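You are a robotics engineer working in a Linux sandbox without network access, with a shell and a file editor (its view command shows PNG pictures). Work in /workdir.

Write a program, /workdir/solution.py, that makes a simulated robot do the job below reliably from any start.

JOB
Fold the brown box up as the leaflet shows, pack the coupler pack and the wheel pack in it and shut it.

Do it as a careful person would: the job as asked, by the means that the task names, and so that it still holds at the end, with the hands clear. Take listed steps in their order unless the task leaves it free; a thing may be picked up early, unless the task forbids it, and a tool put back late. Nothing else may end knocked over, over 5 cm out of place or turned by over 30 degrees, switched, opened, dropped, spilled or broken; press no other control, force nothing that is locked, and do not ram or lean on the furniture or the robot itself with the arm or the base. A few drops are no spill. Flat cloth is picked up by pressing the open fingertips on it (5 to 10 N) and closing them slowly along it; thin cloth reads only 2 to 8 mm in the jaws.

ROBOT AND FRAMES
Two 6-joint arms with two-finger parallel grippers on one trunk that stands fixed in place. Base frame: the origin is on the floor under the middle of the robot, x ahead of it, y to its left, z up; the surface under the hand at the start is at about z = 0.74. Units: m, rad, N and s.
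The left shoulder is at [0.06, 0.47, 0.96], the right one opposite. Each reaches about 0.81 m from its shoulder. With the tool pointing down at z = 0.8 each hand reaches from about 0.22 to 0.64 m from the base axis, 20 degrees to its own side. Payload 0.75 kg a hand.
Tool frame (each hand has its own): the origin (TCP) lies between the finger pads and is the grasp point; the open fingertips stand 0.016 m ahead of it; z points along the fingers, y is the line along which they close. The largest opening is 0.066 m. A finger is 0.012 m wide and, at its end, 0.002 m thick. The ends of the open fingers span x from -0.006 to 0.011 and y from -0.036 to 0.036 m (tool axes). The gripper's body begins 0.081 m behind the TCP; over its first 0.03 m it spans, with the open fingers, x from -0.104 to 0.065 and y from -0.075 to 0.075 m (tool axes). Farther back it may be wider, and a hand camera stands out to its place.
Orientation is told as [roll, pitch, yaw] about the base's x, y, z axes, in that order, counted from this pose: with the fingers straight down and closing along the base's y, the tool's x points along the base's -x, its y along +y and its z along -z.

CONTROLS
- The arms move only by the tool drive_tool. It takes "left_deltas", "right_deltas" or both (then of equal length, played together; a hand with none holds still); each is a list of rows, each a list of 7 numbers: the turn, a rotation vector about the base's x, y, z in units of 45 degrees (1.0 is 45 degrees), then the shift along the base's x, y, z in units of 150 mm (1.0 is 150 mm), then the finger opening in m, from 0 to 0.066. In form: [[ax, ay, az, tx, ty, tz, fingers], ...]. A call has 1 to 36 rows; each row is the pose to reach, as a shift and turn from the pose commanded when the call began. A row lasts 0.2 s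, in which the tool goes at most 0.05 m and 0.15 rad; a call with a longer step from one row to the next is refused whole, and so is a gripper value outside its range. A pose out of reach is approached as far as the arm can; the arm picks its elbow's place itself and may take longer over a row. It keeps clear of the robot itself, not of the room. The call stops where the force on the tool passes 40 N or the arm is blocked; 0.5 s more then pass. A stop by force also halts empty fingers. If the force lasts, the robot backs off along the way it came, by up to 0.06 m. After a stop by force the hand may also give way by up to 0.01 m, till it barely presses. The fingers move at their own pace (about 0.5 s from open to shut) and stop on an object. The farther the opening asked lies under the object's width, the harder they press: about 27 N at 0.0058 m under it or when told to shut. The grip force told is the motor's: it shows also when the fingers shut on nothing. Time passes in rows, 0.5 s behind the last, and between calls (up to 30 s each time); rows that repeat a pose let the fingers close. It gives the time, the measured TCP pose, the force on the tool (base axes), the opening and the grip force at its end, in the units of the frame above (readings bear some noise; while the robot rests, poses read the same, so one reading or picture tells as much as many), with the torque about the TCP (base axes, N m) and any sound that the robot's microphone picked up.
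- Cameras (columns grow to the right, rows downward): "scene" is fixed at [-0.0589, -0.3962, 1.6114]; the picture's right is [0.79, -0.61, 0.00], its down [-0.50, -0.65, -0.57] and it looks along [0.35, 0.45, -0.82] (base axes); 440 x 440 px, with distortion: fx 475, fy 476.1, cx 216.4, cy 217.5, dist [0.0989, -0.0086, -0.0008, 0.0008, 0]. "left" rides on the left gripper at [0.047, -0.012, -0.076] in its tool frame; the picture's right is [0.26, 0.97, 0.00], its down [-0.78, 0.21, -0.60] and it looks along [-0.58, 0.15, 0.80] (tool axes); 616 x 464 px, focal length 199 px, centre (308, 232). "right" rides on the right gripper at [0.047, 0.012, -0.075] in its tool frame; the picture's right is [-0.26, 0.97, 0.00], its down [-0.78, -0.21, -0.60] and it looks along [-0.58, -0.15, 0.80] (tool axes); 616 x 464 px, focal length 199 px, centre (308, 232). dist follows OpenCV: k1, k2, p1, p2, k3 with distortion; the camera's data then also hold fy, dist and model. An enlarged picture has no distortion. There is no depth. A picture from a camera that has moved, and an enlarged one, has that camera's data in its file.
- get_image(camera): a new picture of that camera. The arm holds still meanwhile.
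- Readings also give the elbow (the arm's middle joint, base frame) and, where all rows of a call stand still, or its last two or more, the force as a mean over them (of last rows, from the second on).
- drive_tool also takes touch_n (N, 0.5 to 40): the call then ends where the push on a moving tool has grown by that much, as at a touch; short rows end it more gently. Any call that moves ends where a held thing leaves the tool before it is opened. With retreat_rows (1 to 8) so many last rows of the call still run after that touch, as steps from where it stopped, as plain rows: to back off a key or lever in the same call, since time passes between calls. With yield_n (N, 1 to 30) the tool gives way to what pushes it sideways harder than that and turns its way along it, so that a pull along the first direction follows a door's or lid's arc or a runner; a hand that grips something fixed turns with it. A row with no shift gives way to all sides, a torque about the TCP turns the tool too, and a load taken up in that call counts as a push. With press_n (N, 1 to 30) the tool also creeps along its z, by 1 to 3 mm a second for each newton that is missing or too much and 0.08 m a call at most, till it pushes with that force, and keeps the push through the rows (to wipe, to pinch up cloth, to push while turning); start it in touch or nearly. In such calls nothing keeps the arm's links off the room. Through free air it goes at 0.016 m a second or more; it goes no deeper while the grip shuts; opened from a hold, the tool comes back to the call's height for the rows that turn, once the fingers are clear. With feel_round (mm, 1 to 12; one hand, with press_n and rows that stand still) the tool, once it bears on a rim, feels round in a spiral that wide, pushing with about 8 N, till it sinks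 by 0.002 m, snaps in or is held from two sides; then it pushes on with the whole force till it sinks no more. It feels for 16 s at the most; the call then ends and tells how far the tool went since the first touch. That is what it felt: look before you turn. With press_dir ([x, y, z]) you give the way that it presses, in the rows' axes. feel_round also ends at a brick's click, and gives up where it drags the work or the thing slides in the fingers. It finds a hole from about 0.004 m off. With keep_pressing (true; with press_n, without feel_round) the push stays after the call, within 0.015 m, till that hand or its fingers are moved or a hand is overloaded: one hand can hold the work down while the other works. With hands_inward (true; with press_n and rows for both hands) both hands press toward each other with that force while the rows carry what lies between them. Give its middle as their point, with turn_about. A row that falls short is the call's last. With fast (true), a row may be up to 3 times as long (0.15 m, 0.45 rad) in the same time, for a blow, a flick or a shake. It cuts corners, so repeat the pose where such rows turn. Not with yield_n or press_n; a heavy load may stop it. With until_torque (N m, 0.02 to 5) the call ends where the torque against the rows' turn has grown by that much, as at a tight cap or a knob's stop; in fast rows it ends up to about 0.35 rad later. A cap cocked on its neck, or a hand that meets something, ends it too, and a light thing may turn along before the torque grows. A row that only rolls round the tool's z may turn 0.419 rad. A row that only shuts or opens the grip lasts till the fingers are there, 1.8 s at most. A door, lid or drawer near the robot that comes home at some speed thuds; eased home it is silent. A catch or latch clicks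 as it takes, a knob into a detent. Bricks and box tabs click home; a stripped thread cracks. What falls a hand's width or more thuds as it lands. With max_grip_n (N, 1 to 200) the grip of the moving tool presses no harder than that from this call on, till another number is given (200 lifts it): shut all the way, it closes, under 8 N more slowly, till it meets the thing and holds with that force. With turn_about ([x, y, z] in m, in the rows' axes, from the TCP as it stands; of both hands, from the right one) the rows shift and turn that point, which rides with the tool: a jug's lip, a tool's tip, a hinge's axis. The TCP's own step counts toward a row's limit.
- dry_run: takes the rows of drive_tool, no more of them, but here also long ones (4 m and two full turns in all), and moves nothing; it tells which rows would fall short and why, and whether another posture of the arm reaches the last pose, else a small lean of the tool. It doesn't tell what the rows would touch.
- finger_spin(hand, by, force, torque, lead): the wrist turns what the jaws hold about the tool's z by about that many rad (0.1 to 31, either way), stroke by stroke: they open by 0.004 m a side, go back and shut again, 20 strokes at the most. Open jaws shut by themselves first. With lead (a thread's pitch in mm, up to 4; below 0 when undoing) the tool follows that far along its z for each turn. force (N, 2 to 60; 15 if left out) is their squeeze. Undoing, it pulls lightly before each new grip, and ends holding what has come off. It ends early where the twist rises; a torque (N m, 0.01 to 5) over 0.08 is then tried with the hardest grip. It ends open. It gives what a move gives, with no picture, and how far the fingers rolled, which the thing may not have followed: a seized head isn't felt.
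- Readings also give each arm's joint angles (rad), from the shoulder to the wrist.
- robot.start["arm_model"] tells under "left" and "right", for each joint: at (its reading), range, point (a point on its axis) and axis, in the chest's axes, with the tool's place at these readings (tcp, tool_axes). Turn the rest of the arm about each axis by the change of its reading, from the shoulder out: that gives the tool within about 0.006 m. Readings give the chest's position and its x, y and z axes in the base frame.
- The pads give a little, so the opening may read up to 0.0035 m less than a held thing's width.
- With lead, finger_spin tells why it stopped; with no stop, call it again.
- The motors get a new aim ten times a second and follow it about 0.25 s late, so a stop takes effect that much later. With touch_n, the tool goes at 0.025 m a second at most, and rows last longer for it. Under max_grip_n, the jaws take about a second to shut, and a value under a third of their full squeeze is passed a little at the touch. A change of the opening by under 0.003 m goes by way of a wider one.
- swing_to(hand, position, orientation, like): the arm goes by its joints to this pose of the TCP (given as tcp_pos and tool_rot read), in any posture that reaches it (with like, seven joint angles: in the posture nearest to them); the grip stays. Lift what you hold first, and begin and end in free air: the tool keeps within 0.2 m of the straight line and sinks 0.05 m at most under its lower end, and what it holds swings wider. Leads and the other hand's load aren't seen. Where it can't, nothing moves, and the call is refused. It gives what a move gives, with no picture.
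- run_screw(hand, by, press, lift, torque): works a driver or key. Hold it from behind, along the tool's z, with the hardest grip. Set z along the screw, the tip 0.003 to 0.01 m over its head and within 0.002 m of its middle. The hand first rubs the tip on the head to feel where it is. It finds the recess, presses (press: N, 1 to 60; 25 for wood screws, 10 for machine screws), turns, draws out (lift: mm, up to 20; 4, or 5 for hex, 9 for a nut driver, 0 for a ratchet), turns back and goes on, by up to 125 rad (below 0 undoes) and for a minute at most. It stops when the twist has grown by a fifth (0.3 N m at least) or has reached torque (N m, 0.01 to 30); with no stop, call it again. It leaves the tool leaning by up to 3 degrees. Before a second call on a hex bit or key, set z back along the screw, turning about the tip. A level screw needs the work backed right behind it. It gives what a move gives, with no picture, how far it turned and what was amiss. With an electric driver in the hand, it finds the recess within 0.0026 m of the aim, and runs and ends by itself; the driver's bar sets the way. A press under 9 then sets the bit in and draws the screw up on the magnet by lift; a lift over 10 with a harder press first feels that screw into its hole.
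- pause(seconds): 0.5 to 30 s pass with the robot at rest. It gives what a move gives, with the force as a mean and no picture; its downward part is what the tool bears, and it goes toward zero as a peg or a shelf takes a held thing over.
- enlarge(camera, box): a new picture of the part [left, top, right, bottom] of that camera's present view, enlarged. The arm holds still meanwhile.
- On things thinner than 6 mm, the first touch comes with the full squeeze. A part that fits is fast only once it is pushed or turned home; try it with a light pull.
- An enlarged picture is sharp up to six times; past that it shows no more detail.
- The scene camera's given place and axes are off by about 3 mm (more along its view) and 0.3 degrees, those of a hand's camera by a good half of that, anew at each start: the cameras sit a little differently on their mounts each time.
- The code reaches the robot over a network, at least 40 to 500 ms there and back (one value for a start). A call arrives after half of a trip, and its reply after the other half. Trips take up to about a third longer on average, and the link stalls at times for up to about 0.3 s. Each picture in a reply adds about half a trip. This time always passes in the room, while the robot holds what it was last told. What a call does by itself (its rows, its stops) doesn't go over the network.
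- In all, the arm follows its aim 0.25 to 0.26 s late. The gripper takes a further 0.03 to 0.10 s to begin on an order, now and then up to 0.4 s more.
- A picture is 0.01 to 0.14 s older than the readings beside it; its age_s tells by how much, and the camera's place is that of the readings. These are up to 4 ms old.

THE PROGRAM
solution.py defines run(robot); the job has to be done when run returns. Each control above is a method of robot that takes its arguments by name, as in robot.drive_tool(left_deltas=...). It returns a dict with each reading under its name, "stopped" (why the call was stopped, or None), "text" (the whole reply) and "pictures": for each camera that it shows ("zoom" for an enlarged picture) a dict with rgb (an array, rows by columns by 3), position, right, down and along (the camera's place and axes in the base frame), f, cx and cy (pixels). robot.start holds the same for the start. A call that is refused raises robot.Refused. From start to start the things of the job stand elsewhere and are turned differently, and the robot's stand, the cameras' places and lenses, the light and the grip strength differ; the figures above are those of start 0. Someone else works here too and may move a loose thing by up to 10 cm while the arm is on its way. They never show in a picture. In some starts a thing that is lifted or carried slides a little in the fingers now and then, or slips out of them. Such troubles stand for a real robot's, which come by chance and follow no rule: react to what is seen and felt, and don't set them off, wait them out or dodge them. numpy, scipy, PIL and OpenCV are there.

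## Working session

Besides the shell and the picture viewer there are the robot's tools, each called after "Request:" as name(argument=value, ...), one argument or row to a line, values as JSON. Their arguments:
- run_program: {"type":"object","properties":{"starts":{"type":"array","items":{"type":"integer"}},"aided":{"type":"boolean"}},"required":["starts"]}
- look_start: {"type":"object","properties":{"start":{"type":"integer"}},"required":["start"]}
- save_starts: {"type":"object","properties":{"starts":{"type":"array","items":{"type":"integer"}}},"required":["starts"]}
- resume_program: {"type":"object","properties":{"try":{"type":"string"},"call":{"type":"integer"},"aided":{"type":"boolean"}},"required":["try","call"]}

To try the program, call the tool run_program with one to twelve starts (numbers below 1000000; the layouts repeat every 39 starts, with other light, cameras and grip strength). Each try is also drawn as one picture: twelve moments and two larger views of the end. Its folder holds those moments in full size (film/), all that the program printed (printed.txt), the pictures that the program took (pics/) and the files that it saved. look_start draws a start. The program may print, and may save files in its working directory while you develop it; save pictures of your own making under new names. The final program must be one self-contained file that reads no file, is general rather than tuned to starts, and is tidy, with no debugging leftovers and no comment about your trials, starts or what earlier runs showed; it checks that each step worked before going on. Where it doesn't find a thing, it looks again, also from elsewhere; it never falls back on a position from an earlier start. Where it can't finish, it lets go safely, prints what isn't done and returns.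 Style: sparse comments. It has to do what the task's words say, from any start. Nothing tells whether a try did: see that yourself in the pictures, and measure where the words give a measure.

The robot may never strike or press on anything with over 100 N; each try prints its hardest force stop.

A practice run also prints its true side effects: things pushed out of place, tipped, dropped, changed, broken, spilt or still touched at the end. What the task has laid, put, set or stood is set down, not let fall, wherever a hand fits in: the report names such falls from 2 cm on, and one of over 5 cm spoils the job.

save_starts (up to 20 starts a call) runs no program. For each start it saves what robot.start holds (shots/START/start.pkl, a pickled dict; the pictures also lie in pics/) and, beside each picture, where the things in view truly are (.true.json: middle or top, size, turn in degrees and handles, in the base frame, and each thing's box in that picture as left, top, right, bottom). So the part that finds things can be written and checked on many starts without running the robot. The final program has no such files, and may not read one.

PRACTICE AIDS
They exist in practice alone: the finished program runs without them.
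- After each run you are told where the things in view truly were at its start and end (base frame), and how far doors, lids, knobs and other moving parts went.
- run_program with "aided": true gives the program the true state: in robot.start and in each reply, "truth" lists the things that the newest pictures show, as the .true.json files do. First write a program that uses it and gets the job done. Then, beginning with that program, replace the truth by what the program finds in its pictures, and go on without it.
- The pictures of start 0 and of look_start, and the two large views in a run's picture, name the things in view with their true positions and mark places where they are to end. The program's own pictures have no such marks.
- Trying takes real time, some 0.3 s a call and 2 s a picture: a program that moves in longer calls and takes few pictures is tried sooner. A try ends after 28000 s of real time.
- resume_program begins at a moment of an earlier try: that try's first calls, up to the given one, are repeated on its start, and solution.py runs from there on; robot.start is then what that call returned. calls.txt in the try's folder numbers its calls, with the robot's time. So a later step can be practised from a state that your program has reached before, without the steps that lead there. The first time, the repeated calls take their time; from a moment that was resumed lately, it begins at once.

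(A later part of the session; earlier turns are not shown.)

```bash
cd /workdir && cat dev/job.py
```

```text
SURVEY = [((0, -180, 260), 90, 12, 0), ((0, -140, 230), 0, 0, 0), ((-20, -120, 190), 165, 0, 0),
          ((-60, -160, 150), 120, -15, 0), ((50, -120, 110), 55, 20, 0), ((-30, -130, 110), 90, 35, -90)]
STRADDLE = ((39, 64, 30, 48, 0), (42, 48, 15, 48, 3), (39, 36, 5, 41, 6), (30, 17, 3, 31, 8), (26, 7, 2, 27, 4))
GLANCES = ((0, 0), (-25, 20), (15, -25), (-20, -25))
LID = ('back', 'lid', 'flap', 'far wing', 'near wing')
PACKS = ('wheel pack', 'coupler pack')


def tipped(R, out, angle):
    """Tool axes turned the way a panel that points along `out` turns as it folds."""
    return turn(np.cross(out, Z), rad(angle)) @ R


def polar(out, angle, r):
    return r * (out * np.cos(rad(angle)) + Z * np.sin(rad(angle)))


def ear(s, e):
    return FLANK[s] + (' front ear' if e < 0 else ' back ear')


def on_strip(front, over, r=47.1):
    """A point of the inner wall, from the foot of the front wall."""
    return polar(-Y, front, 51) + polar(-Y, front + over / 2, 6.7) + polar(-Y, front + over, r)


def between(points, step):
    points = np.array(points, float)
    return np.vstack([np.linspace(a, b, int(np.max(abs(b - a)) / step) + 2)[1:] for a, b in zip(points, points[1:])])


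class Job:
    def __init__(self, robot):
        self.rig = Rig(robot)
        self.take_sides(Box(0.36, 0, 0, 1))
        self.views, self.spots, self.edge, self.leaflet, self.seated = [], {}, None, None, False

    def take_sides(self, box):
        self.box, self.angle = box, box.angle
        self.hands = self.rear, self.fore = [Hand(arm, box) for arm in self.rig.arms[::box.mirror]]

    def go(self):
        if not self.rig.go():
            raise Trouble('a hand was stopped on its way')

    def picture(self, arm=None):
        self.go()
        camera = arm.side if arm else 'scene'
        return View(self.rig.call('get_image', camera=camera)['pictures'][camera], arm)

    def view_from(self, poses):
        """A picture of each hand from each of these poses, which the left hand takes in mirror image."""
        views, middle = [], np.clip(self.box.world(55 * Y)[1], -0.06, 0.06)
        for p, *how in poses:
            for arm in self.rig.arms:
                Hand(arm, Box(0.36, middle, 0, -SIGN[arm.side])).over(p, aim(*how), 66, z=max(self.box.top() + 30, 85))
            self.go()
            for arm in self.rig.arms:
                arm.trim()
                views.append(self.picture(arm))
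        return views

    def stand_aside(self, arm):
        Hand(arm, Box(0.33, 0, 0, -SIGN[arm.side])).over((0, -400, 260), aim(70, 0), 66, z=200)

    def overview(self):
        for arm in self.rig.arms:
            self.stand_aside(arm)
        return self.picture()

    def survey(self):
        """Find the blank, and use its outline to calibrate both arms."""
        scene = View(self.rig.robot.start['pictures']['scene'])
        for _ in range(3):
            self.take_sides(find_blank(scene))
            self.views = self.view_from(SURVEY[::-1])
            for arm in self.rig.arms:
                arm.mount = measure_mount([view for view in self.views if view.arm is arm])
            fit(self.views, self.box, reaches=(90, 40, 20, 14, 9, 6, 4, 3, 3, 3), arms=self.rig.arms)
            if min(agreement([view], self.box) for view in self.views) > 0.4:
                self.edge, self.leaflet = find_edge(self.views), find_leaflet(self.views)
                self.spots = {name: find_pack(self.views, name) for name in PACKS}
                return
            for arm in self.rig.arms:
                arm.model = NOMINAL
            scene = self.overview()
        raise Trouble('the blank was not found')

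    def look(self, *names):
        """Measure where the box is and how far the named creases are bent."""
        self.views = []
        for pose in SURVEY[:3]:
            self.views += self.view_from([pose])
            for view in self.views:
                view.skip_floor(self.edge + 0.01)
            if track(self.views, self.box, names):
                return
        raise Trouble('the box was lost from sight')

    def let_go(self):
        """Break off whatever the hands were doing: set a held pack down, open, and back away."""
        for hand in self.hands:
            hand.arm.forget()
        for hand in self.hands:
            if hand.arm.grip == 0 and hand.arm.width > 0.04:
                with suppress(Trouble):
                    hand.line([*hand.pose()[0][:2], 7], step=8)
                self.rig.go()
            hand.hold(2).hold(3, grip=hand.arm.width / MM + 18)
            with suppress(Trouble):
                hand.back(70)
            self.rig.go()
            hand.arm.trim()

    def achieve(self, what, done, act, names=(), tries=4):
        for attempt in range(tries):
            if done():
                return
            try:
                act(attempt)
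                self.go()
            except Trouble as trouble:
                print(f'While trying to {what}: {trouble}.')
                self.let_go()
            self.look(*names)
        if not done():
            raise Trouble(f'could not {what}')

    def place_for(self, s):
        """Where the box should lie for work on its far side (1), its near side (-1) or the rest (0)."""
        m = self.box.mirror
        at_front, at_floor, at_lid = np.interp(m * np.array([-0.12, 0, 0.2]), self.leaflet[:, 1], self.leaflet[:, 0])
        if s > 0:
            return np.array([min(0.362, at_front - 0.19, at_floor - 0.19), -0.01 * m, 0])
        if s < 0:
            x = max(0.404, self.edge + 0.172)
            return np.array([x, -0.01 * m, m * np.clip((x + 0.14 - at_lid) / 0.19, 0, 0.2)])
        return np.array([np.clip(min(at_floor, at_lid) - 0.18, 0.362, 0.368), -0.01 * m, -0.05 * m])

    def lies_at(self, place, within):
        return norm((self.box.place - place) * [1, 1, 0.12]) < within * MM

    def drag(self, place, holds):
        old = self.box.place
        for t in np.linspace(0, 1, int(norm((place - old) * [1, 1, 0.2]) / 0.008) + 2):
            self.box.place = old + (place - old) * t
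            for hand, p, R in holds:
                hand.line(p, R)

    def slide(self, place):
        """Press on both ends of the blank and slide it over the table."""
        def act(_):
            holds = []
            for hand, v, heading in ((self.fore, -100, 90), (self.rear, 180, -90)):
                u = np.clip((0.36 - self.box.world(v * Y)[0]) / MM, -45, 45)
                holds.append((hand, (u, v, 5), aim(heading, 20)))
                hand.press(*holds[-1][1:], force=8)
            self.go()
            self.drag(place + np.clip(place - self.box.place, -0.004, 0.004), holds)
        self.achieve('slide the blank into reach', lambda: self.lies_at(place, 12), act, tries=6)

    def raise_side(self, s, push):
        """Press one fingertip on a side's free edge, carry it up and bend the side well past upright."""
        out, hand, name = s * X, self.fore, FLANK[s] + ' side'
        angle, R = max(self.angle[name], 0), tipped(aim(90, 12 + 10 * s), out, -7)
        centre = np.array([s * SIDE_U, -20, 0]) - polar(out, -7, 33)
        under = np.clip(50 * np.sin(rad(angle)), 0, 11)

        def tip(a):
            return centre + (polar(out, a, 50.2) - np.interp(a, [50, 85], [under, 11]) * Z if a < 90 else polar(out, a, 39))
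        self.rear.press((-s * 45, 35, 7), aim(-90, 30, 180), 20, grip=53 + 13 * s)
        self.go()
        start = tip(angle) + 8 * out
        hand.over(start, R, 66).line(start + 14 * Z).line(start + 2 * Z, step=4)
        if under < 10:
            hand.hold(1, force=-3 * Z)
            self.go()
            centre += hand.landed() * Z + 2 * Z
            hand.line(tip(angle), step=3, force=-2 * out - 2 * Z).hold(2, force=-5 * out - 2 * Z).hold(2, force=-push * out - 8 * Z)
            self.go()
            centre += hand.landed()
            for angle in np.linspace(angle, 30, 10)[1:]:
                hand.line(tip(angle), force=-push * out)
            self.peek(hand)
            if hand.error() @ out < -8:
                return
        for a in np.linspace(angle, 152, 15)[1:]:
            hand.line(tip(a), force=polar(out, a + 90, 1 + a / 45) - np.interp(a, [30, 80], [push * (under < 10), 0]) * out)
        hand.hold(1, force=polar(out, 235, 9))
        self.peek(hand)
        if hand.error()[2] < 0:
            return
        self.rig.call('pause', seconds=10)
        hand.line(tip(110), force=(0, 0, 0)).line(tip(70)).rise()
        self.angle.update({name: 90, ear(s, -1): -22, ear(s, 1): -22})

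    def fold_side(self, s):
        def act(attempt):
            self.slide(self.place_for(s))
            self.raise_side(s, (6.5, 6.5, 8, 5)[attempt % 4])
        name = FLANK[s] + ' side'
        self.achieve('fold up the ' + name, lambda: self.angle[name] > 80, act, [name, ear(s, -1), ear(s, 1)], tries=16)

    def take(self, name, p, R, thickness=(1, 5)):
        self.fore.over(p, R, 36).line(p)
        self.go()
        self.fore.hold(3, grip=0)
        self.pinched(self.fore, name, *thickness)

    def centre(self, place, closely):
        """Take the box by its near side and bring it to this place."""
        def act(_):
            p, R = (-SIDE_U, -10, 14), aim(90, 3)
            self.stand_aside(self.rear.arm)
            self.take('near side', p, R)
            self.drag(place, [(self.fore, p, R)])
            self.go()
            self.fore.hold(2, grip=30).rise()
        limits = iter((8 if closely else 15, 15, 15, 20, 20))
        self.achieve('bring the box into reach', lambda: self.lies_at(place, next(limits)), act)

    def turn_ear(self, s, e):
        """Pinch an ear from above and bend it well inward, lifting it clear of the floor."""
        hand, name, end, height = self.fore if e < 0 else self.rear, ear(s, e), 147 + 4 * e, 26

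        def at(a, lift=3):
            hinge = [s * SIDE_U, e * EAR_V, height + lift * np.sin(rad(a))]
            return hinge + turn(Z, rad(a * s * e)) @ Y * 34 * e, aim(heading + a * s * e, 0)
        for least, heading in product((-10, 10), (-90 * e, 90 * e)):
            sweep = np.linspace(max(self.angle[name], least), end, 17)
            if hand.follows(map(at, sweep)):
                break
        p, R = at(sweep[0], 0)
        now = at(self.angle[name], 0)[0] + 40 * np.cos(rad(self.angle[FLANK[s] + ' side'])) * s * X
        hand.over(now, R, 60).line(now).line(p)
        self.go()
        hand.hold(3, grip=0)
        self.pinched(hand, name, 1, 5)
        height, self.angle[name] = hand.pose()[0][2], 55
        hand.trace(map(at, sweep))
        self.peek(hand)
        self.pinched(hand, name, 1, 5)
        self.rig.call('pause', seconds=6)
        hand.trace(map(at, np.linspace(end, 88, 7))).hold(2, grip=30).rise()
        self.angle[name] = 87

    def pinched(self, hand, name, thinnest, thickest):
        self.go()
        if not thinnest < hand.arm.width / MM < thickest:
            raise Trouble(f'the {name} is not between the fingers')

    def fold_ear(self, s, e):
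        def act(attempt):
            self.centre(self.place_for(min(s, 0)), attempt > 0)
            other = self.rear if e < 0 else self.fore
            other.press((0, 190, 5) if e < 0 else (0, -150, 5), aim(90 * e, 30), 14, grip=66)
            self.go()
            self.turn_ear(s, e)
        name = ear(s, e)
        self.achieve('turn in the ' + name, lambda: self.angle[name] >= 70, act, [name, FLANK[s] + ' side'])

    def rock(self):
        """Hold the box by an ear and tip it over its front crease, so that the front wall stays a little raised."""
        hinge, p, R = FRONT_V * Y, np.array([64, -EAR_V - 2, 16]), aim(90, 0, -90)
        self.stand_aside(self.rear.arm)
        self.take('ear', p, R)
        path = [(hinge + tipped(p - hinge, Y, a), tipped(R, Y, a)) for a in np.linspace(0, 46, 10)]
        self.fore.trace(path).hold(5)
        self.peek(self.fore)
        self.fore.trace(path[::-1])
        self.go()
        self.fore.hold(2, grip=30).rise()
        self.angle['front'] = 15

    def roll_front(self):
        """Raise the front wall with one finger, roll the inner wall over the ears and squeeze it in."""
        hand = self.fore
        now = np.array([self.angle['front'], self.angle['top'] + self.angle['inner']])

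        def at(tip, lean, width=66):
            return FRONT_V * Y + tip + polar(-Y, -lean, width / 2), aim(90, lean, -90)

        def behind(front, over):
            if now[1] > 70:
                return at(polar(-Y, front - 2, 51) + polar(Y, min(30, 90 - front) - 90, 11), 30, -66)
            tip = on_strip(front, over, 36) - np.interp(front + over, [30, 90], [13, 0]) * Z
            return at(np.maximum(tip, [0, -200, 4]), np.interp(front + over, [50, 130], [0, 22]))
        self.rear.press((0, 44, 7), aim(-90, 34, 180), grip=20)
        self.go()
        p, R = behind(*now)
        hand.over(p - 32 * Y, R, 66, z=110).line(p - 32 * Y)
        for front, over in between([now, np.maximum(now, (50, 15)), np.maximum(now, (80, 50)), (92, 75), (92, 92)], 6):
            hand.line(*behind(front, over), force=polar(-Y, max(front + over * (now[1] <= 70) + 70, 170), 2.5))
        self.peek(hand)
        self.angle.update(front=90, top=76, inner=103)
        for w, z, lean, width, push in STRADDLE[int(now[1] <= 70):]:
            hand.line(*at(w * Y + z * Z, lean, width), step=4, grip=width, force=-push * Z)
            self.peek(hand)
        self.rear.hold(1, force=-5 * Z)
        self.squeeze_front()

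    def squeeze_front(self):
        """Pinch the double wall at its foot, then wipe down it with a loosening grip so that the tabs find their slots."""
        hand = self.fore
        for _ in range(4):
            gap = hand.arm.width / MM
            hand.hold(2, grip=max(gap, 24))
            for _ in range(2):
                hand.shift(min(5 - hand.pose()[0][2], 0) * Z)
                self.peek(hand)
            hand.shift((8 - gap) / 2 * Y, grip=0).hold(3)
            self.peek(hand)
            if hand.arm.width < 9.5 * MM:
                break
        self.pinched(hand, 'front wall', 6, 10)
        hand.landed()
        hand.hold(2, grip=7.5).shift(-3 * Z, step=2, force=-10 * Z)
        self.peek(hand)
        hand.hold(3, grip=11).hold(2, grip=26, force=(0, 0, 0)).rise(70)
        self.peek(hand)

    def seat_tabs(self):
        """Press on the ridge of the double wall over each tab. Unless both have clicked, squeeze it and press once more."""
        for again in (False, True):
            if again:
                self.take('front wall', (0, FRONT_V + 5, 8), aim(90, 0, -90), (6, 18))
                self.squeeze_front()
            for u in (45, -45):
                self.fore.press((u, FRONT_V + 6, 58), aim(90, 0), 20, grip=40)
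                self.peek(self.fore)
            if self.rig.clicks >= 2:
                break
        self.seated = True

    def fold_front(self):
        def rolled():
            return self.angle['front'] > 75 and self.angle['top'] + self.angle['inner'] > 140

        def act(attempt):
            if rolled():
                return self.seat_tabs()
            self.seated = False
            self.centre(self.place_for(0), attempt > 2)
            if on_strip(self.angle['front'], self.angle['top'] + self.angle['inner'])[2] < 14:
                return self.rock()
            self.roll_front()
        self.achieve('lock the front wall', lambda: rolled() and self.seated, act, ['front', 'top', 'inner'], tries=8)

    def hold_front(self, place):
        p, R = (0, FRONT_V + 3.3, 16), aim(90, 0, -90)
        self.take('front wall', p, R, (6, 12))
        if not self.lies_at(place, 10):
            self.drag(place, [(self.fore, p, R)])
        self.fore.hold(1, force=-8 * Z)
        self.rig.sync()

    def let_go_front(self):
        self.rig.sync()
        self.fore.hold(2, force=(0, 0, 0))
        self.go()
        self.fore.hold(2, grip=26).rise()

    def raise_back(self):
        """Tip the box so that the lid comes off the table, take the lid and stand it upright."""
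        fore, rear, hinge, held = self.fore, self.rear, FRONT_V * Y, self.fore.pose(True)

        def rocked(p, R, by):
            return hinge + tipped(p - hinge, Y, by), tipped(R, Y, by)

        def lid(back, by=0):
            p, R = self.box.clasp('lid', (0, 225), -90, 90, {'back': back, 'lid': 0})
            return rocked(p, tipped(R, Y, max(30 - back - by, 0)), by)
        start = self.angle['back']
        tilt = max(20 - start, 0)
        fore.trace((rocked(*held, a) for a in np.linspace(0, tilt, 6)), force=(0, 0, 0))
        p, R = lid(start, tilt)
        rear.over(p - 95 * R[:, 2], R, 66, z=130)
        self.rig.sync()
        rear.line(p)
        self.go()
        rear.hold(3, grip=0)
        self.pinched(rear, 'lid', 1, 20)
        for t in np.linspace(0, 1, 6):
            self.rig.sync()
            fore.line(*rocked(*held, tilt - tilt * t))
            rear.line(*lid(start + (35 - start) * t, tilt - tilt * t))
        fore.hold(1, force=-8 * Z)
        rear.trace(lid(a) for a in np.linspace(35, 92, 10)).hold(20)
        self.peek(rear)
        rear.trace(lid(a) for a in np.linspace(92, 43, 8)).hold(2, grip=50).back(95)
        self.angle['back'] = 40

    def fold_wing(self, s):
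        hand, name = self.rear, FLANK[s] + ' wing'

        def at(a):
            return self.box.clasp(name, (s * 126, 209), -90 - s * np.interp(a, [60, 145], [0, 28]), -90 * s, {name: a})
        start = max(self.angle[name], 20)
        p, R = at(self.angle[name])[0], at(start)[1]
        hand.over(p - 100 * R[:, 2], R, 50).line(p)
        self.go()
        hand.hold(2, grip=0).trace(at(a) for a in np.linspace(start, 160, 15))
        self.peek(hand)
        self.pinched(hand, name, 1, 6)
        self.rig.call('pause', seconds=6)
        hand.trace(at(a) for a in np.linspace(160, 98, 7)).hold(2, grip=30).back(100)
        self.angle[name] = 90

    def fold_flap(self):
        def at(back, flap):
            return self.box.clasp('flap', (0, 270), -90, 90, {'back': back, 'flap': flap})
        hand, now = self.rear, (self.angle['back'], self.angle['flap'])
        p, R = at(*now)
        hand.over(p - 50 * R[:, 2], R, 50).line(p)
        self.go()
        hand.hold(2, grip=0).trace(at(*a) for a in between([now, (20, 120)], 8))
        self.peek(hand)
        self.pinched(hand, 'flap', 1, 6)
        self.rig.call('pause', seconds=3)
        hand.trace(at(*a) for a in between([(20, 120), (now[0] - 3, 68)], 8)).hold(2, grip=40).back(50)
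        self.angle['flap'] = 66

    def fold_lid(self):
        def holding(work, *args):
            def act(_):
                self.hold_front(self.place_for(max([0, *args])))
                work(*args)
                self.let_go_front()
            return act
        angle = self.angle
        self.achieve('raise the back wall', lambda: angle['back'] > 25, holding(self.raise_back), LID)
        self.achieve('fold the far wing', lambda: angle['far wing'] > 80, holding(self.fold_wing, 1), LID)
        self.achieve('fold the near wing', lambda: angle['near wing'] > 80, holding(self.fold_wing, -1), LID)
        self.achieve('fold the flap', lambda: angle['flap'] > 45, holding(self.fold_flap), LID)

    def shut_lid(self):
        """Carry the lid over with one finger while the other backs the box; the front hand tucks the flap in."""
        fore, rear, angle = self.fore, self.rear, self.angle

        def behind(along, back, lid):
            R, t = self.box.frames({'back': back, 'lid': lid})['lid']
            p = R @ [0, LID_V + along, 0] + t
            lean = min(deg(np.arccos(np.clip((BACK_V + 2 - p[1]) / 66, 0, 1))), 48)
            return p - polar(-Y, lean, 34), aim(-90, lean, 90)

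        def before(lid, flap):
            R, t = self.box.frames({'back': 90, 'lid': lid, 'flap': flap})['flap']
            return R @ [0, FLAP_V + 22, -3] + t
        fore.press((0, FRONT_V + 11, 56), aim(90, 40), 12, grip=66)
        start = 112, max(angle['back'] + angle['lid'] - 10, 21), 0
        p, R = behind(*start)
        rear.over(p + 50 * Y, R, 66, z=170).line(p + 50 * Y).line(p)
        self.go()
        rear.trace(behind(*a) for a in between([start, (112, 62, 10), (56, 75, 10), (56, 91, 35), (56, 91, 52)], 8))
        self.go()
        fore.hold(1, force=(0, 0, 0)).shift((0, -5, 6)).line((0, -105, 72)).line(before(62, 60) - 25 * Y)
        self.rig.sync()
        rear.line(*behind(56, 91, 62), step=4)
        self.peek(fore)
        for flap in np.linspace(60, 112, 6):
            fore.line(before(62, flap), force=(flap - 60) / 12 * Y)
        self.peek(fore)
        for lid in np.linspace(62, 76, 7):
            fore.line(before(lid, 112))
            rear.line(*behind(56, 91, lid))
        self.peek(fore)
        fore.shift((0, -25, 10), force=(0, 0, 0))
        for lid in np.linspace(76, 90, 7):
            rear.line(*behind(56, 91, lid), force=-6 * Z)
        self.peek(fore)
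        fore.press((0, -45, 58), aim(90, 35), 15, grip=66)
        self.peek(fore)
        self.rig.call('pause', seconds=10)
        angle.update(back=89, lid=91, flap=88)

    def shut(self):
        def done():
            return angle['back'] + angle['lid'] > 174 and min(angle['far wing'], angle['near wing'], angle['flap']) > 55

        def act(_):
            self.fold_lid()
            self.shut_lid()
        angle = self.angle
        self.achieve('shut the lid', done, act, LID)

    def hover(self, hand, spot, axis, z):
        """A pose over a pack with the jaws across it, leaning along it if the arm cannot reach otherwise."""
        p, axis = self.box.local(spot), axis @ self.box.axes()
        for lean in (0, 15, -15, 30, -30):
            ways = [aim(deg(np.arctan2(axis[1], axis[0])) + half, lean) for half in (0, 180)]
            ways = [R for R in ways if hand.follows([(p + z * Z, R), (p, R)])]
            if ways:
                return p, max(ways, key=lambda R: -R[0, 0]), lean
        raise Trouble('a pack is out of reach')

    def locate(self, name):
        """Find a pack and measure it from above; tells the hand that is over it, its middle and its long axis."""
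        height = max(self.box.top() + 25, 110)
        for glance in GLANCES * 2:
            if self.spots[name] is None:
                self.spots[name] = find_pack(self.view_from(SURVEY[:3]) + [self.overview()], name)
                continue
            hand, other = sorted(self.hands, key=lambda one: norm(shoulder(one.arm.side) - self.spots[name]))
            self.stand_aside(other.arm)
            p, R, _ = self.hover(hand, self.spots[name] + np.r_[glance, 0] * MM, X, height)
            hand.over(p, R, 66, z=height)
            view = self.picture(hand.arm)
            hand.arm.trim()
            self.spots[name] = find_pack([view], name, self.spots[name], 0.16)
            found = self.spots[name] is not None and measure_pack(view, name, self.spots[name])
            if found:
                return hand, *found
        raise Trouble(f'the {name} was not found')

    def carry(self, name, hand, spot, axis, to):
        tall = self.box.top() + 25
        height = tall if max(self.box.local(spot)[1], to[1]) > BACK_V else min(tall, 75)
        p, R, lean = self.hover(hand, spot, axis, max(height, 85))
        ways = sorted((aim(90, lean), aim(-90, lean)), key=lambda way: norm(log(way @ R.T)))
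        paths = [[(p + height * Z, R), (0.15 * p + 0.85 * to + height * Z, way), (to + min(height, 75) * Z, way), (to + 18 * Z, way)] for way in ways]
        if not any(map(hand.follows, paths)):
            raise Trouble(f'the {name} cannot be brought to its place')
        hand.over(p, R, 66, z=max(height, 85)).line(p + 30 * Z).line(p + 3 * Z, step=8)
        found = measure_pack(self.picture(hand.arm), name, spot)
        if not found or norm(found[0] - spot) > 0.012:
            raise Trouble(f'the {name} has moved')
        hand.hold(3, grip=0)
        self.pinched(hand, name, 43, 53)
        hand.trace(next(filter(hand.follows, paths)))
        self.pinched(hand, name, 43, 53)
        hand.line(to + 3 * Z, step=4).hold(1, force=-3 * Z)
        self.peek(hand)
        hand.hold(2, grip=58, force=(0, 0, 0)).rise()
        self.spots[name] = self.box.world(to * [1, 1, 0])

    def make_room(self, name):
        """Move a pack aside if it lies where the blank or the hands have to go."""
        def aside():
            return self.spots[name] is not None and not -0.27 < self.spots[name][1] * m < 0.33

        def act(_):
            hand, spot, axis = self.locate(name)
            self.spots[name] = spot
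            if not aside():
                to = max(spot[0], self.edge + 0.06), m * (0.345 if spot[1] * m > 0 else -0.29), TABLE
                self.carry(name, hand, spot, axis, self.box.local(to))
        m = self.box.mirror
        self.achieve(f'move the {name} aside', aside, act)

    def pack(self, name, other):
        def inside(which):
            return find_pack(self.views, which, self.box.place, 0.06)

        def act(_):
            taken = inside(other)
            hand, spot, axis = self.locate(name)
            far = hand is self.fore if taken is None else self.box.local(taken)[0] < 0
            self.carry(name, hand, spot, axis, np.array([35 if far else -35, 6, 3]))
            self.stand_aside(hand.arm)
        self.achieve(f'pack the {name}', lambda: inside(name) is not None, act, ['back', 'lid', 'flap'], tries=5)

    def work(self):
        self.survey()
        for name in PACKS:
            self.make_room(name)
        for s in (1, -1):
            self.fold_side(s)
        for s, e in ((-1, -1), (-1, 1), (1, 1), (1, -1)):
            self.fold_ear(s, e)
        self.fold_front()
        self.fold_lid()
        self.pack(*PACKS[::self.box.mirror])
        self.pack(*PACKS[::-self.box.mirror])
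        self.shut()


def run(robot):
    job = Job(robot)
    try:
        job.work()
    except (Trouble, robot.Refused) as trouble:
        job.let_go()
        print(f'The box is not packed and shut: {trouble}.')
```

```bash
cd /workdir && cat dev/arm.py dev/box.py
```

```text
import re
from contextlib import suppress
from itertools import product

import cv2
import numpy as np
from scipy.spatial.transform import Rotation

SIDES = ('left', 'right')
SIGN = {'left': 1.0, 'right': -1.0}
X, Y, Z = np.eye(3)
DOWN = np.diag([-1.0, 1.0, -1.0])
MM = 1e-3
OPEN = 0.066
rad, deg, norm = np.radians, np.degrees, np.linalg.norm

AXES = (Z, Y, Y, Z, Y, Z)
LINKS = np.array([[0, 0, 0], [0.0595, 0, 0.3], [0, 0, 0.2], [0, 0, 0.1], [0, 0, 0.1048], [0, 0, 0.095]])
UPPER, FORE, HAND, KINK = np.hypot(0.0595, 0.3), 0.3, 0.1998, np.arctan2(0.0595, 0.3)
LOW = np.array([-3.0, -1.75, 0.52, -3.0, -1.78, -3.0])
HIGH = np.array([3.0, 1.2, 2.95, 3.0, 2.15, 3.0])
TIP = np.array([0.004, 0, 0.016])
SAG = np.array([0, 3.95, 2.5, 5.0, 10.0, 0]) * 1e-3
STICK = np.array([3.0, 7.0, 4.0, 4.5, 4.5, 3.0]) * 1e-3
STICK_LOAD = np.array([0, 1.9, 1.6, 0, 3.5, 0]) * 1e-3
SOFT = np.array([6.0, 3.8, 4.4, 25.0, 25.0, 25.0]) * 1e-3

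OFFSET, FLEX, SHIFT, SQUINT = slice(0, 6), slice(6, 12), slice(12, 15), slice(15, 18)
NOMINAL = np.eye(18)[8] * 0.004
SPREAD = np.array([15, 10, 15, 50, 35, 50, 1, 1, 2, 4, 3, 1, 5, 5, 2, 3, 3, 3]) * 1e-3


class Trouble(Exception):
    pass


def turn(axis, a):
    x, y, z = axis
    K = np.array([[0, -z, y], [z, 0, -x], [-y, x, 0]])
    return np.eye(3) + np.sin(a) * K + (1 - np.cos(a)) * K @ K


def exp(v):
    a = norm(v)
    return turn(np.asarray(v) / a, a) if a > 1e-12 else np.eye(3)


def log(R):
    return Rotation.from_matrix(R).as_rotvec()


def wrap(a):
    return (a + np.pi) % (2 * np.pi) - np.pi


def aim(heading, lean, roll=0.0):
    """Tool axes for fingers leaning from straight down toward a heading; degrees."""
    return turn(Z, rad(heading)) @ turn(Y, rad(-lean)) @ turn(Z, rad(roll)) @ DOWN


def shoulder(side):
    return np.array([0.06, 0.47 * SIGN[side], 0.96])


def chain(side, q):
    p, R, points, axes = shoulder(side), np.eye(3), [], []
    for axis, a, link in zip(AXES, q, LINKS):
        points.append(p)
        axes.append(R @ axis)
        R = R @ turn(axis, a)
        p = p + R @ link
    return p, R, np.array(points), np.array(axes)


def gravity(side, q):
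    _, R, P, A = chain(side, q)
    mass = np.array([0, 0.8, 0.32, 0.41, 0.12, 0.65])
    at = np.array([P[0], (P[1] + 2 * P[2]) / 3, (P[2] + P[3]) / 2, (P[3] + P[4]) / 2, (P[4] + P[5]) / 2, P[5] - 0.01 * R[:, 0]])
    lever = np.cumsum((mass[:, None] * at)[::-1], 0)[::-1] - np.cumsum(mass[::-1])[::-1, None] * P
    return 9.81 * (A[:, 1] * lever[:, 0] - A[:, 0] * lever[:, 1])


def postures(side, p, R):
    w = p - HAND * R[:, 2] - shoulder(side)
    c = (w @ w - UPPER ** 2 - FORE ** 2) / (2 * UPPER * FORE)
    if abs(c) > 1:
        return []
    bend = np.arccos(c)
    waist = np.arctan2(w[1], w[0])
    lift = np.arctan2(np.hypot(w[0], w[1]), w[2]) - np.arctan2(FORE * np.sin(bend), UPPER + FORE * c)
    M = (turn(Z, waist) @ turn(Y, lift + bend)).T @ R
    a, b, c = np.arctan2(M[1, 2], M[0, 2]), np.arccos(np.clip(M[2, 2], -1, 1)), np.arctan2(M[2, 1], -M[2, 0])
    both = [np.array([waist, lift - KINK, bend + KINK, *w]) for w in ((a, b, c), (wrap(a + np.pi), -b, wrap(c + np.pi)))]
    return [q for q in both if np.all(q > LOW) and np.all(q < HIGH)]


class Arm:
    """One arm: its calibration, what it was last told, and the rows queued for it."""

    def __init__(self, side, reply):
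        self.side = side
        self.model, self.mount = NOMINAL, np.zeros(3)
        self.read(reply)
        self.rest()
        self.told, self.way = (self.q, OPEN), np.zeros(6)
        self.forget()

    def rest(self):
        """At the start and after a stop, the command is the one that keeps the arm where it is."""
        self.sent = chain(self.side, self.q - 0.8 * SAG * gravity(self.side, self.q))[:2]

    def forget(self):
        self.told = self.goal, self.grip = self.q, self.told[1]
        self.rows, self.force = [], np.zeros(3)

    def read(self, reply):
        m = -SIGN[self.side]
        self.q = np.delete(reply[self.side + '_joint angles'], 2) * [m, 1, 1, m, 1, m]
        self.width = reply[self.side + '_width']
        self.felt = np.array(reply[self.side + '_wrist_force'])

    def unread(self, q):
        return self.model[OFFSET] + self.model[FLEX] * gravity(self.side, q)

    def pose(self, q=None):
        """True place of the point between the fingertips, and the tool's axes."""
        q = self.q if q is None else q
        p, R = chain(self.side, q + self.unread(q))[:2]
        return p + self.model[SHIFT] + R @ TIP, R

    def trim(self):
        """After a free move: what is left over shows how far the command is from where it was thought."""
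        (p, R), (p0, R0) = chain(self.side, self.q)[:2], chain(self.side, self.goal)[:2]
        share = 0.5 if norm(p - p0) < 0.008 else 1.0
        self.sent = self.sent[0] + share * (p - p0), exp(share * log(R @ R0.T)) @ self.sent[1]

    def options(self, p, R):
        return [q - self.unread(q) for q in postures(self.side, p - R @ TIP - self.model[SHIFT], R)]

    def solve(self, p, R, bend=0):
        found = [q for q in self.options(p, R) if q[4] * bend >= 0]
        if not found:
            raise Trouble(f'the {self.side} hand cannot reach {np.round(p, 3)}')
        return min(found, key=lambda q: norm(q - self.goal))

    def add(self, q):
        self.rows.append((q, self.grip, self.force))
        self.goal = q

    def hold(self, n=1, grip=None, force=None):
        self.grip = self.grip if grip is None else grip
        self.force = self.force if force is None else np.array(force, float)
        for _ in range(n):
            self.add(self.goal)
        return self

    def line(self, p, R, step):
        p0, R0 = self.pose(self.goal)
        spin = np.zeros(3) if R is None else log(R @ R0.T)
        n = int(max(norm(p - p0) / step, norm(spin) / 0.12)) + 1
        for t in np.arange(1, n + 1) / n:
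            self.add(self.solve(p0 + (p - p0) * t, exp(spin * t) @ R0))
        return self

    def swing(self, p, R):
        q0, q1 = self.goal, self.solve(p, R, 1)
        n = int(np.max(abs(q1 - q0) / [0.07, 0.07, 0.09, 0.2, 0.12, 0.25])) + 1
        for t in np.arange(1, n + 1) / n:
            self.add(q0 + (q1 - q0) * t)
        return self

    def orders(self):
        """Poses to command for the queued rows, led by the joints' sag and friction."""
        out, last = [], self.told[0]
        for q, grip, force in self.rows:
            self.way = np.clip(self.way + (q - last) / 0.002, -1, 1)
            last = q
            g = gravity(self.side, q)
            p, R, P, A = chain(self.side, q)
            push = SOFT * (np.cross(A, p + R @ TIP - P) @ force)
            out.append((*chain(self.side, q - SAG * g + self.way * (STICK + STICK_LOAD * abs(g)) + push)[:2], grip))
        self.rows = []
        return out


def in_short_steps(last, rows):
    out = []
    for row in rows:
        moves = [(new[0] - old[0], log(new[1] @ old[1].T)) for new, old in zip(row, last)]
        n = int(max(max(norm(d) / 0.049, norm(w) / 0.148) for d, w in moves)) + 1
        for t in np.arange(1, n + 1) / n:
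            out.append([(old[0] + d * t, exp(w * t) @ old[1], new[2]) for (d, w), old, new in zip(moves, last, row)])
        last = row
    return out


class Rig:
    def __init__(self, robot):
        self.robot = robot
        self.arms = [Arm(s, robot.start) for s in SIDES]
        self.clicks = 0

    def call(self, name, **args):
        reply = getattr(self.robot, name)(**args)
        self.clicks += reply['text'].count('click')
        if 'left_tcp_pos' in reply:
            for arm in self.arms:
                arm.read(reply)
        return reply

    def sync(self):
        n = max(len(arm.rows) for arm in self.arms)
        for arm in self.arms:
            arm.hold(n - len(arm.rows))

    def go(self):
        """Play the queued rows of both arms; False if the robot stopped them. Card that leaves the jaws is no reason to stop."""
        self.sync()
        rows, slips = list(zip(*[arm.orders() for arm in self.arms])), 0
        while rows:
            rows, args = in_short_steps([arm.sent for arm in self.arms], rows), {}
            for arm, part in zip(self.arms, zip(*rows[:36])):
                p0, R0 = arm.sent
                args[arm.side + '_deltas'] = [np.r_[log(R @ R0.T) / rad(45), (p - p0) / 0.15, grip].tolist() for p, R, grip in part]
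                arm.sent, arm.told = part[-1][:2], (arm.goal, part[-1][2])
            reply, played = self.call('drive_tool', **args), 36
            if reply['stopped'] or 'out of reach' in reply['text']:
                for arm in self.arms:
                    arm.rest()
                slip, slips = re.search(r'row (\d+).*left the tool', reply['text']), slips + 1
                if not slip or slips > 5:
                    for arm in self.arms:
                        arm.forget()
                    return False
                played = int(slip[1]) - 1
            rows = rows[played:]
        return True


TABLE = 0.74
SIDE_U, EAR_V, FRONT_V, BACK_V, LID_V, WING_U, FLAP_V = 96.6, 65.7, -69.2, 69.1, 120.1, 92.0, 248.1


def both_halves(half):
    return half + [(-u, v) for u, v in half[::-1]]


def cut_blank():
    """name: (parent, point on the crease, outward direction, outline); mm, v toward the lid."""
    panels = {
        'floor': (None, (0, 0), (1, 0), both_halves([(SIDE_U, FRONT_V), (SIDE_U, BACK_V)])),
        'front': ('floor', (0, FRONT_V), (0, -1), both_halves([(97.5, -120.2), (97.5, FRONT_V)])),
        'top': ('front', (0, -120.2), (0, -1), both_halves([(93.2, -126.9), (93.5, -120.2)])),
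        'inner': ('top', (0, -126.9), (0, -1),
                  both_halves([(37, -174), (37, -177), (70, -177), (70, -174), (91, -174), (93.2, -126.9)])),
        'back': ('floor', (0, BACK_V), (0, 1), both_halves([(96.3, BACK_V), (96.3, LID_V)])),
        'lid': ('back', (0, LID_V), (0, 1), both_halves([(WING_U, LID_V), (WING_U, FLAP_V)])),
        'flap': ('lid', (0, FLAP_V), (0, 1), both_halves([(86.5, FLAP_V), (75, 290)])),
    }
    for s, name in ((1, 'far'), (-1, 'near')):
        def flip(points, e=1):
            return [(s * u, e * v) for u, v in points][::s * e]
        panels[name + ' side'] = ('floor', (s * SIDE_U, 0), (s, 0),
                                  flip([(SIDE_U, -EAR_V), (146.8, -EAR_V), (146.8, EAR_V), (SIDE_U, EAR_V)]))
        for e, end in ((-1, ' front ear'), (1, ' back ear')):
            panels[name + end] = (name + ' side', (0, e * EAR_V), (0, e),
                                  flip([(99.5, EAR_V), (145, EAR_V), (145, 104), (135.5, 124), (99.5, 124)], e))
        panels[name + ' wing'] = ('lid', (s * WING_U, 0), (s, 0),
                                  flip([(WING_U, 127), (104, 131), (118, 144), (134.5, 173), (134.5, 224), (WING_U, 241)]))
    return panels


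PANELS = cut_blank()
CORNERS = [np.array([(*p, z) for p in panel[3] for z in (0, 3)]) * MM for panel in PANELS.values()]
FLANK = {1: 'far', -1: 'near'}


class Box:
    """Where the box lies and how far each crease is bent. Its u axis always points away from the robot."""

    def __init__(self, x, y, yaw, mirror):
        self.place, self.mirror = np.array([x, y, yaw], float), mirror
        self.angle = dict.fromkeys(PANELS, 0.0)

    def axes(self):
        return turn(Z, self.place[2]) * [1, self.mirror, 1]

    def world(self, p):
        return np.asarray(p) * MM @ self.axes().T + [*self.place[:2], TABLE]

    def local(self, p):
        return (np.asarray(p) - [*self.place[:2], TABLE]) @ self.axes() / MM

    def tool(self, R):
        return self.axes() @ R * [1, self.mirror, 1]

    def frames(self, bent=()):
        out, angle = {None: (np.eye(3), np.zeros(3))}, {**self.angle, **dict(bent)}
        for name, (parent, at, way, _) in PANELS.items():
            R0, t0 = out[parent]
            R, at = turn((way[1], -way[0], 0), rad(angle[name])), np.array([*at, 1.5])
            out[name] = R0 @ R, t0 + R0 @ (at - R @ at)
        return out

    def placed(self):
        R, t = zip(*list(self.frames().values())[1:])
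        return self.axes() @ R, self.world(t)

    def slabs(self):
        return [corners @ R.T + t for corners, R, t in zip(CORNERS, *self.placed())]

    def moved(self, place, bent=()):
        box = Box(*place, self.mirror)
        box.angle = {**self.angle, **dict(bent)}
        return box

    def top(self):
        return (max(slab[:, 2].max() for slab in self.slabs()) - TABLE) / MM

    def clasp(self, name, spot, heading, roll, bent=()):
        """The pose of a hand that has a panel between its jaws; spot and heading as on the flat blank."""
        R, t = self.frames(bent)[name]
        return R @ [*spot, 1.5] + t, R @ aim(heading, 90, roll)


class Hand:
    """An arm steered in the box's frame, in mm."""

    def __init__(self, arm, box):
        self.arm, self.box = arm, box

    def pose(self, planned=False):
        p, R = self.arm.pose(self.arm.goal if planned else None)
        return self.box.local(p), self.box.axes().T @ R * [1, self.box.mirror, 1]

    def error(self):
        return self.pose()[0] - self.pose(True)[0]

    def follows(self, path):
        """Whether the arm can pass through these poses without changing posture."""
        try:
            q = np.array([self.arm.solve(self.box.world(p), self.box.tool(R), 1) for p, R in path])
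        except Trouble:
            return False
        return np.all(abs(np.diff(q, axis=0)) < 3) and np.all(abs(q[:, 5]) < 2.85)

    def hold(self, n=1, grip=None, force=None):
        self.arm.hold(n, grip if grip is None else min(grip * MM, OPEN), force if force is None else self.box.axes() @ force)
        return self

    def line(self, p, R=None, step=20, grip=None, force=None):
        self.hold(0, grip, force)
        self.arm.line(self.box.world(p), R if R is None else self.box.tool(R), step * MM)
        return self

    def shift(self, by, **how):
        return self.line(self.pose(True)[0] + by, **how)

    def trace(self, path, **how):
        for p, R in path:
            self.line(p, R, **how)
        return self

    def back(self, by):
        return self.shift(-by * self.pose(True)[1][:, 2])

    def rise(self, z=85):
        p = self.hold(0, force=(0, 0, 0)).pose(True)[0]
        with suppress(Trouble):
            if p[2] < z - 3:
                self.line([p[0], p[1], z])
        return self

    def over(self, p, R, grip=None, z=85):
        """Travel above the work to a point over p."""
        self.rise(z).hold(0, grip)
        self.arm.swing(self.box.world([p[0], p[1], max(z, p[2])]), self.box.tool(R))
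        return self

    def press(self, p, R, force=18, grip=0):
        p = np.array(p, float)
        return self.over(p, R, grip).line(p + 10 * Z).line(p, step=4).hold(1, force=-force * Z)

    def landed(self):
        """Take the place at which the fingers came to rest as the planned one; tells the difference."""
        by = self.error()
        self.arm.goal = self.arm.solve(self.arm.pose()[0], self.arm.pose(self.arm.goal)[1])
        self.arm.told = self.arm.goal, self.arm.grip
        return by
```

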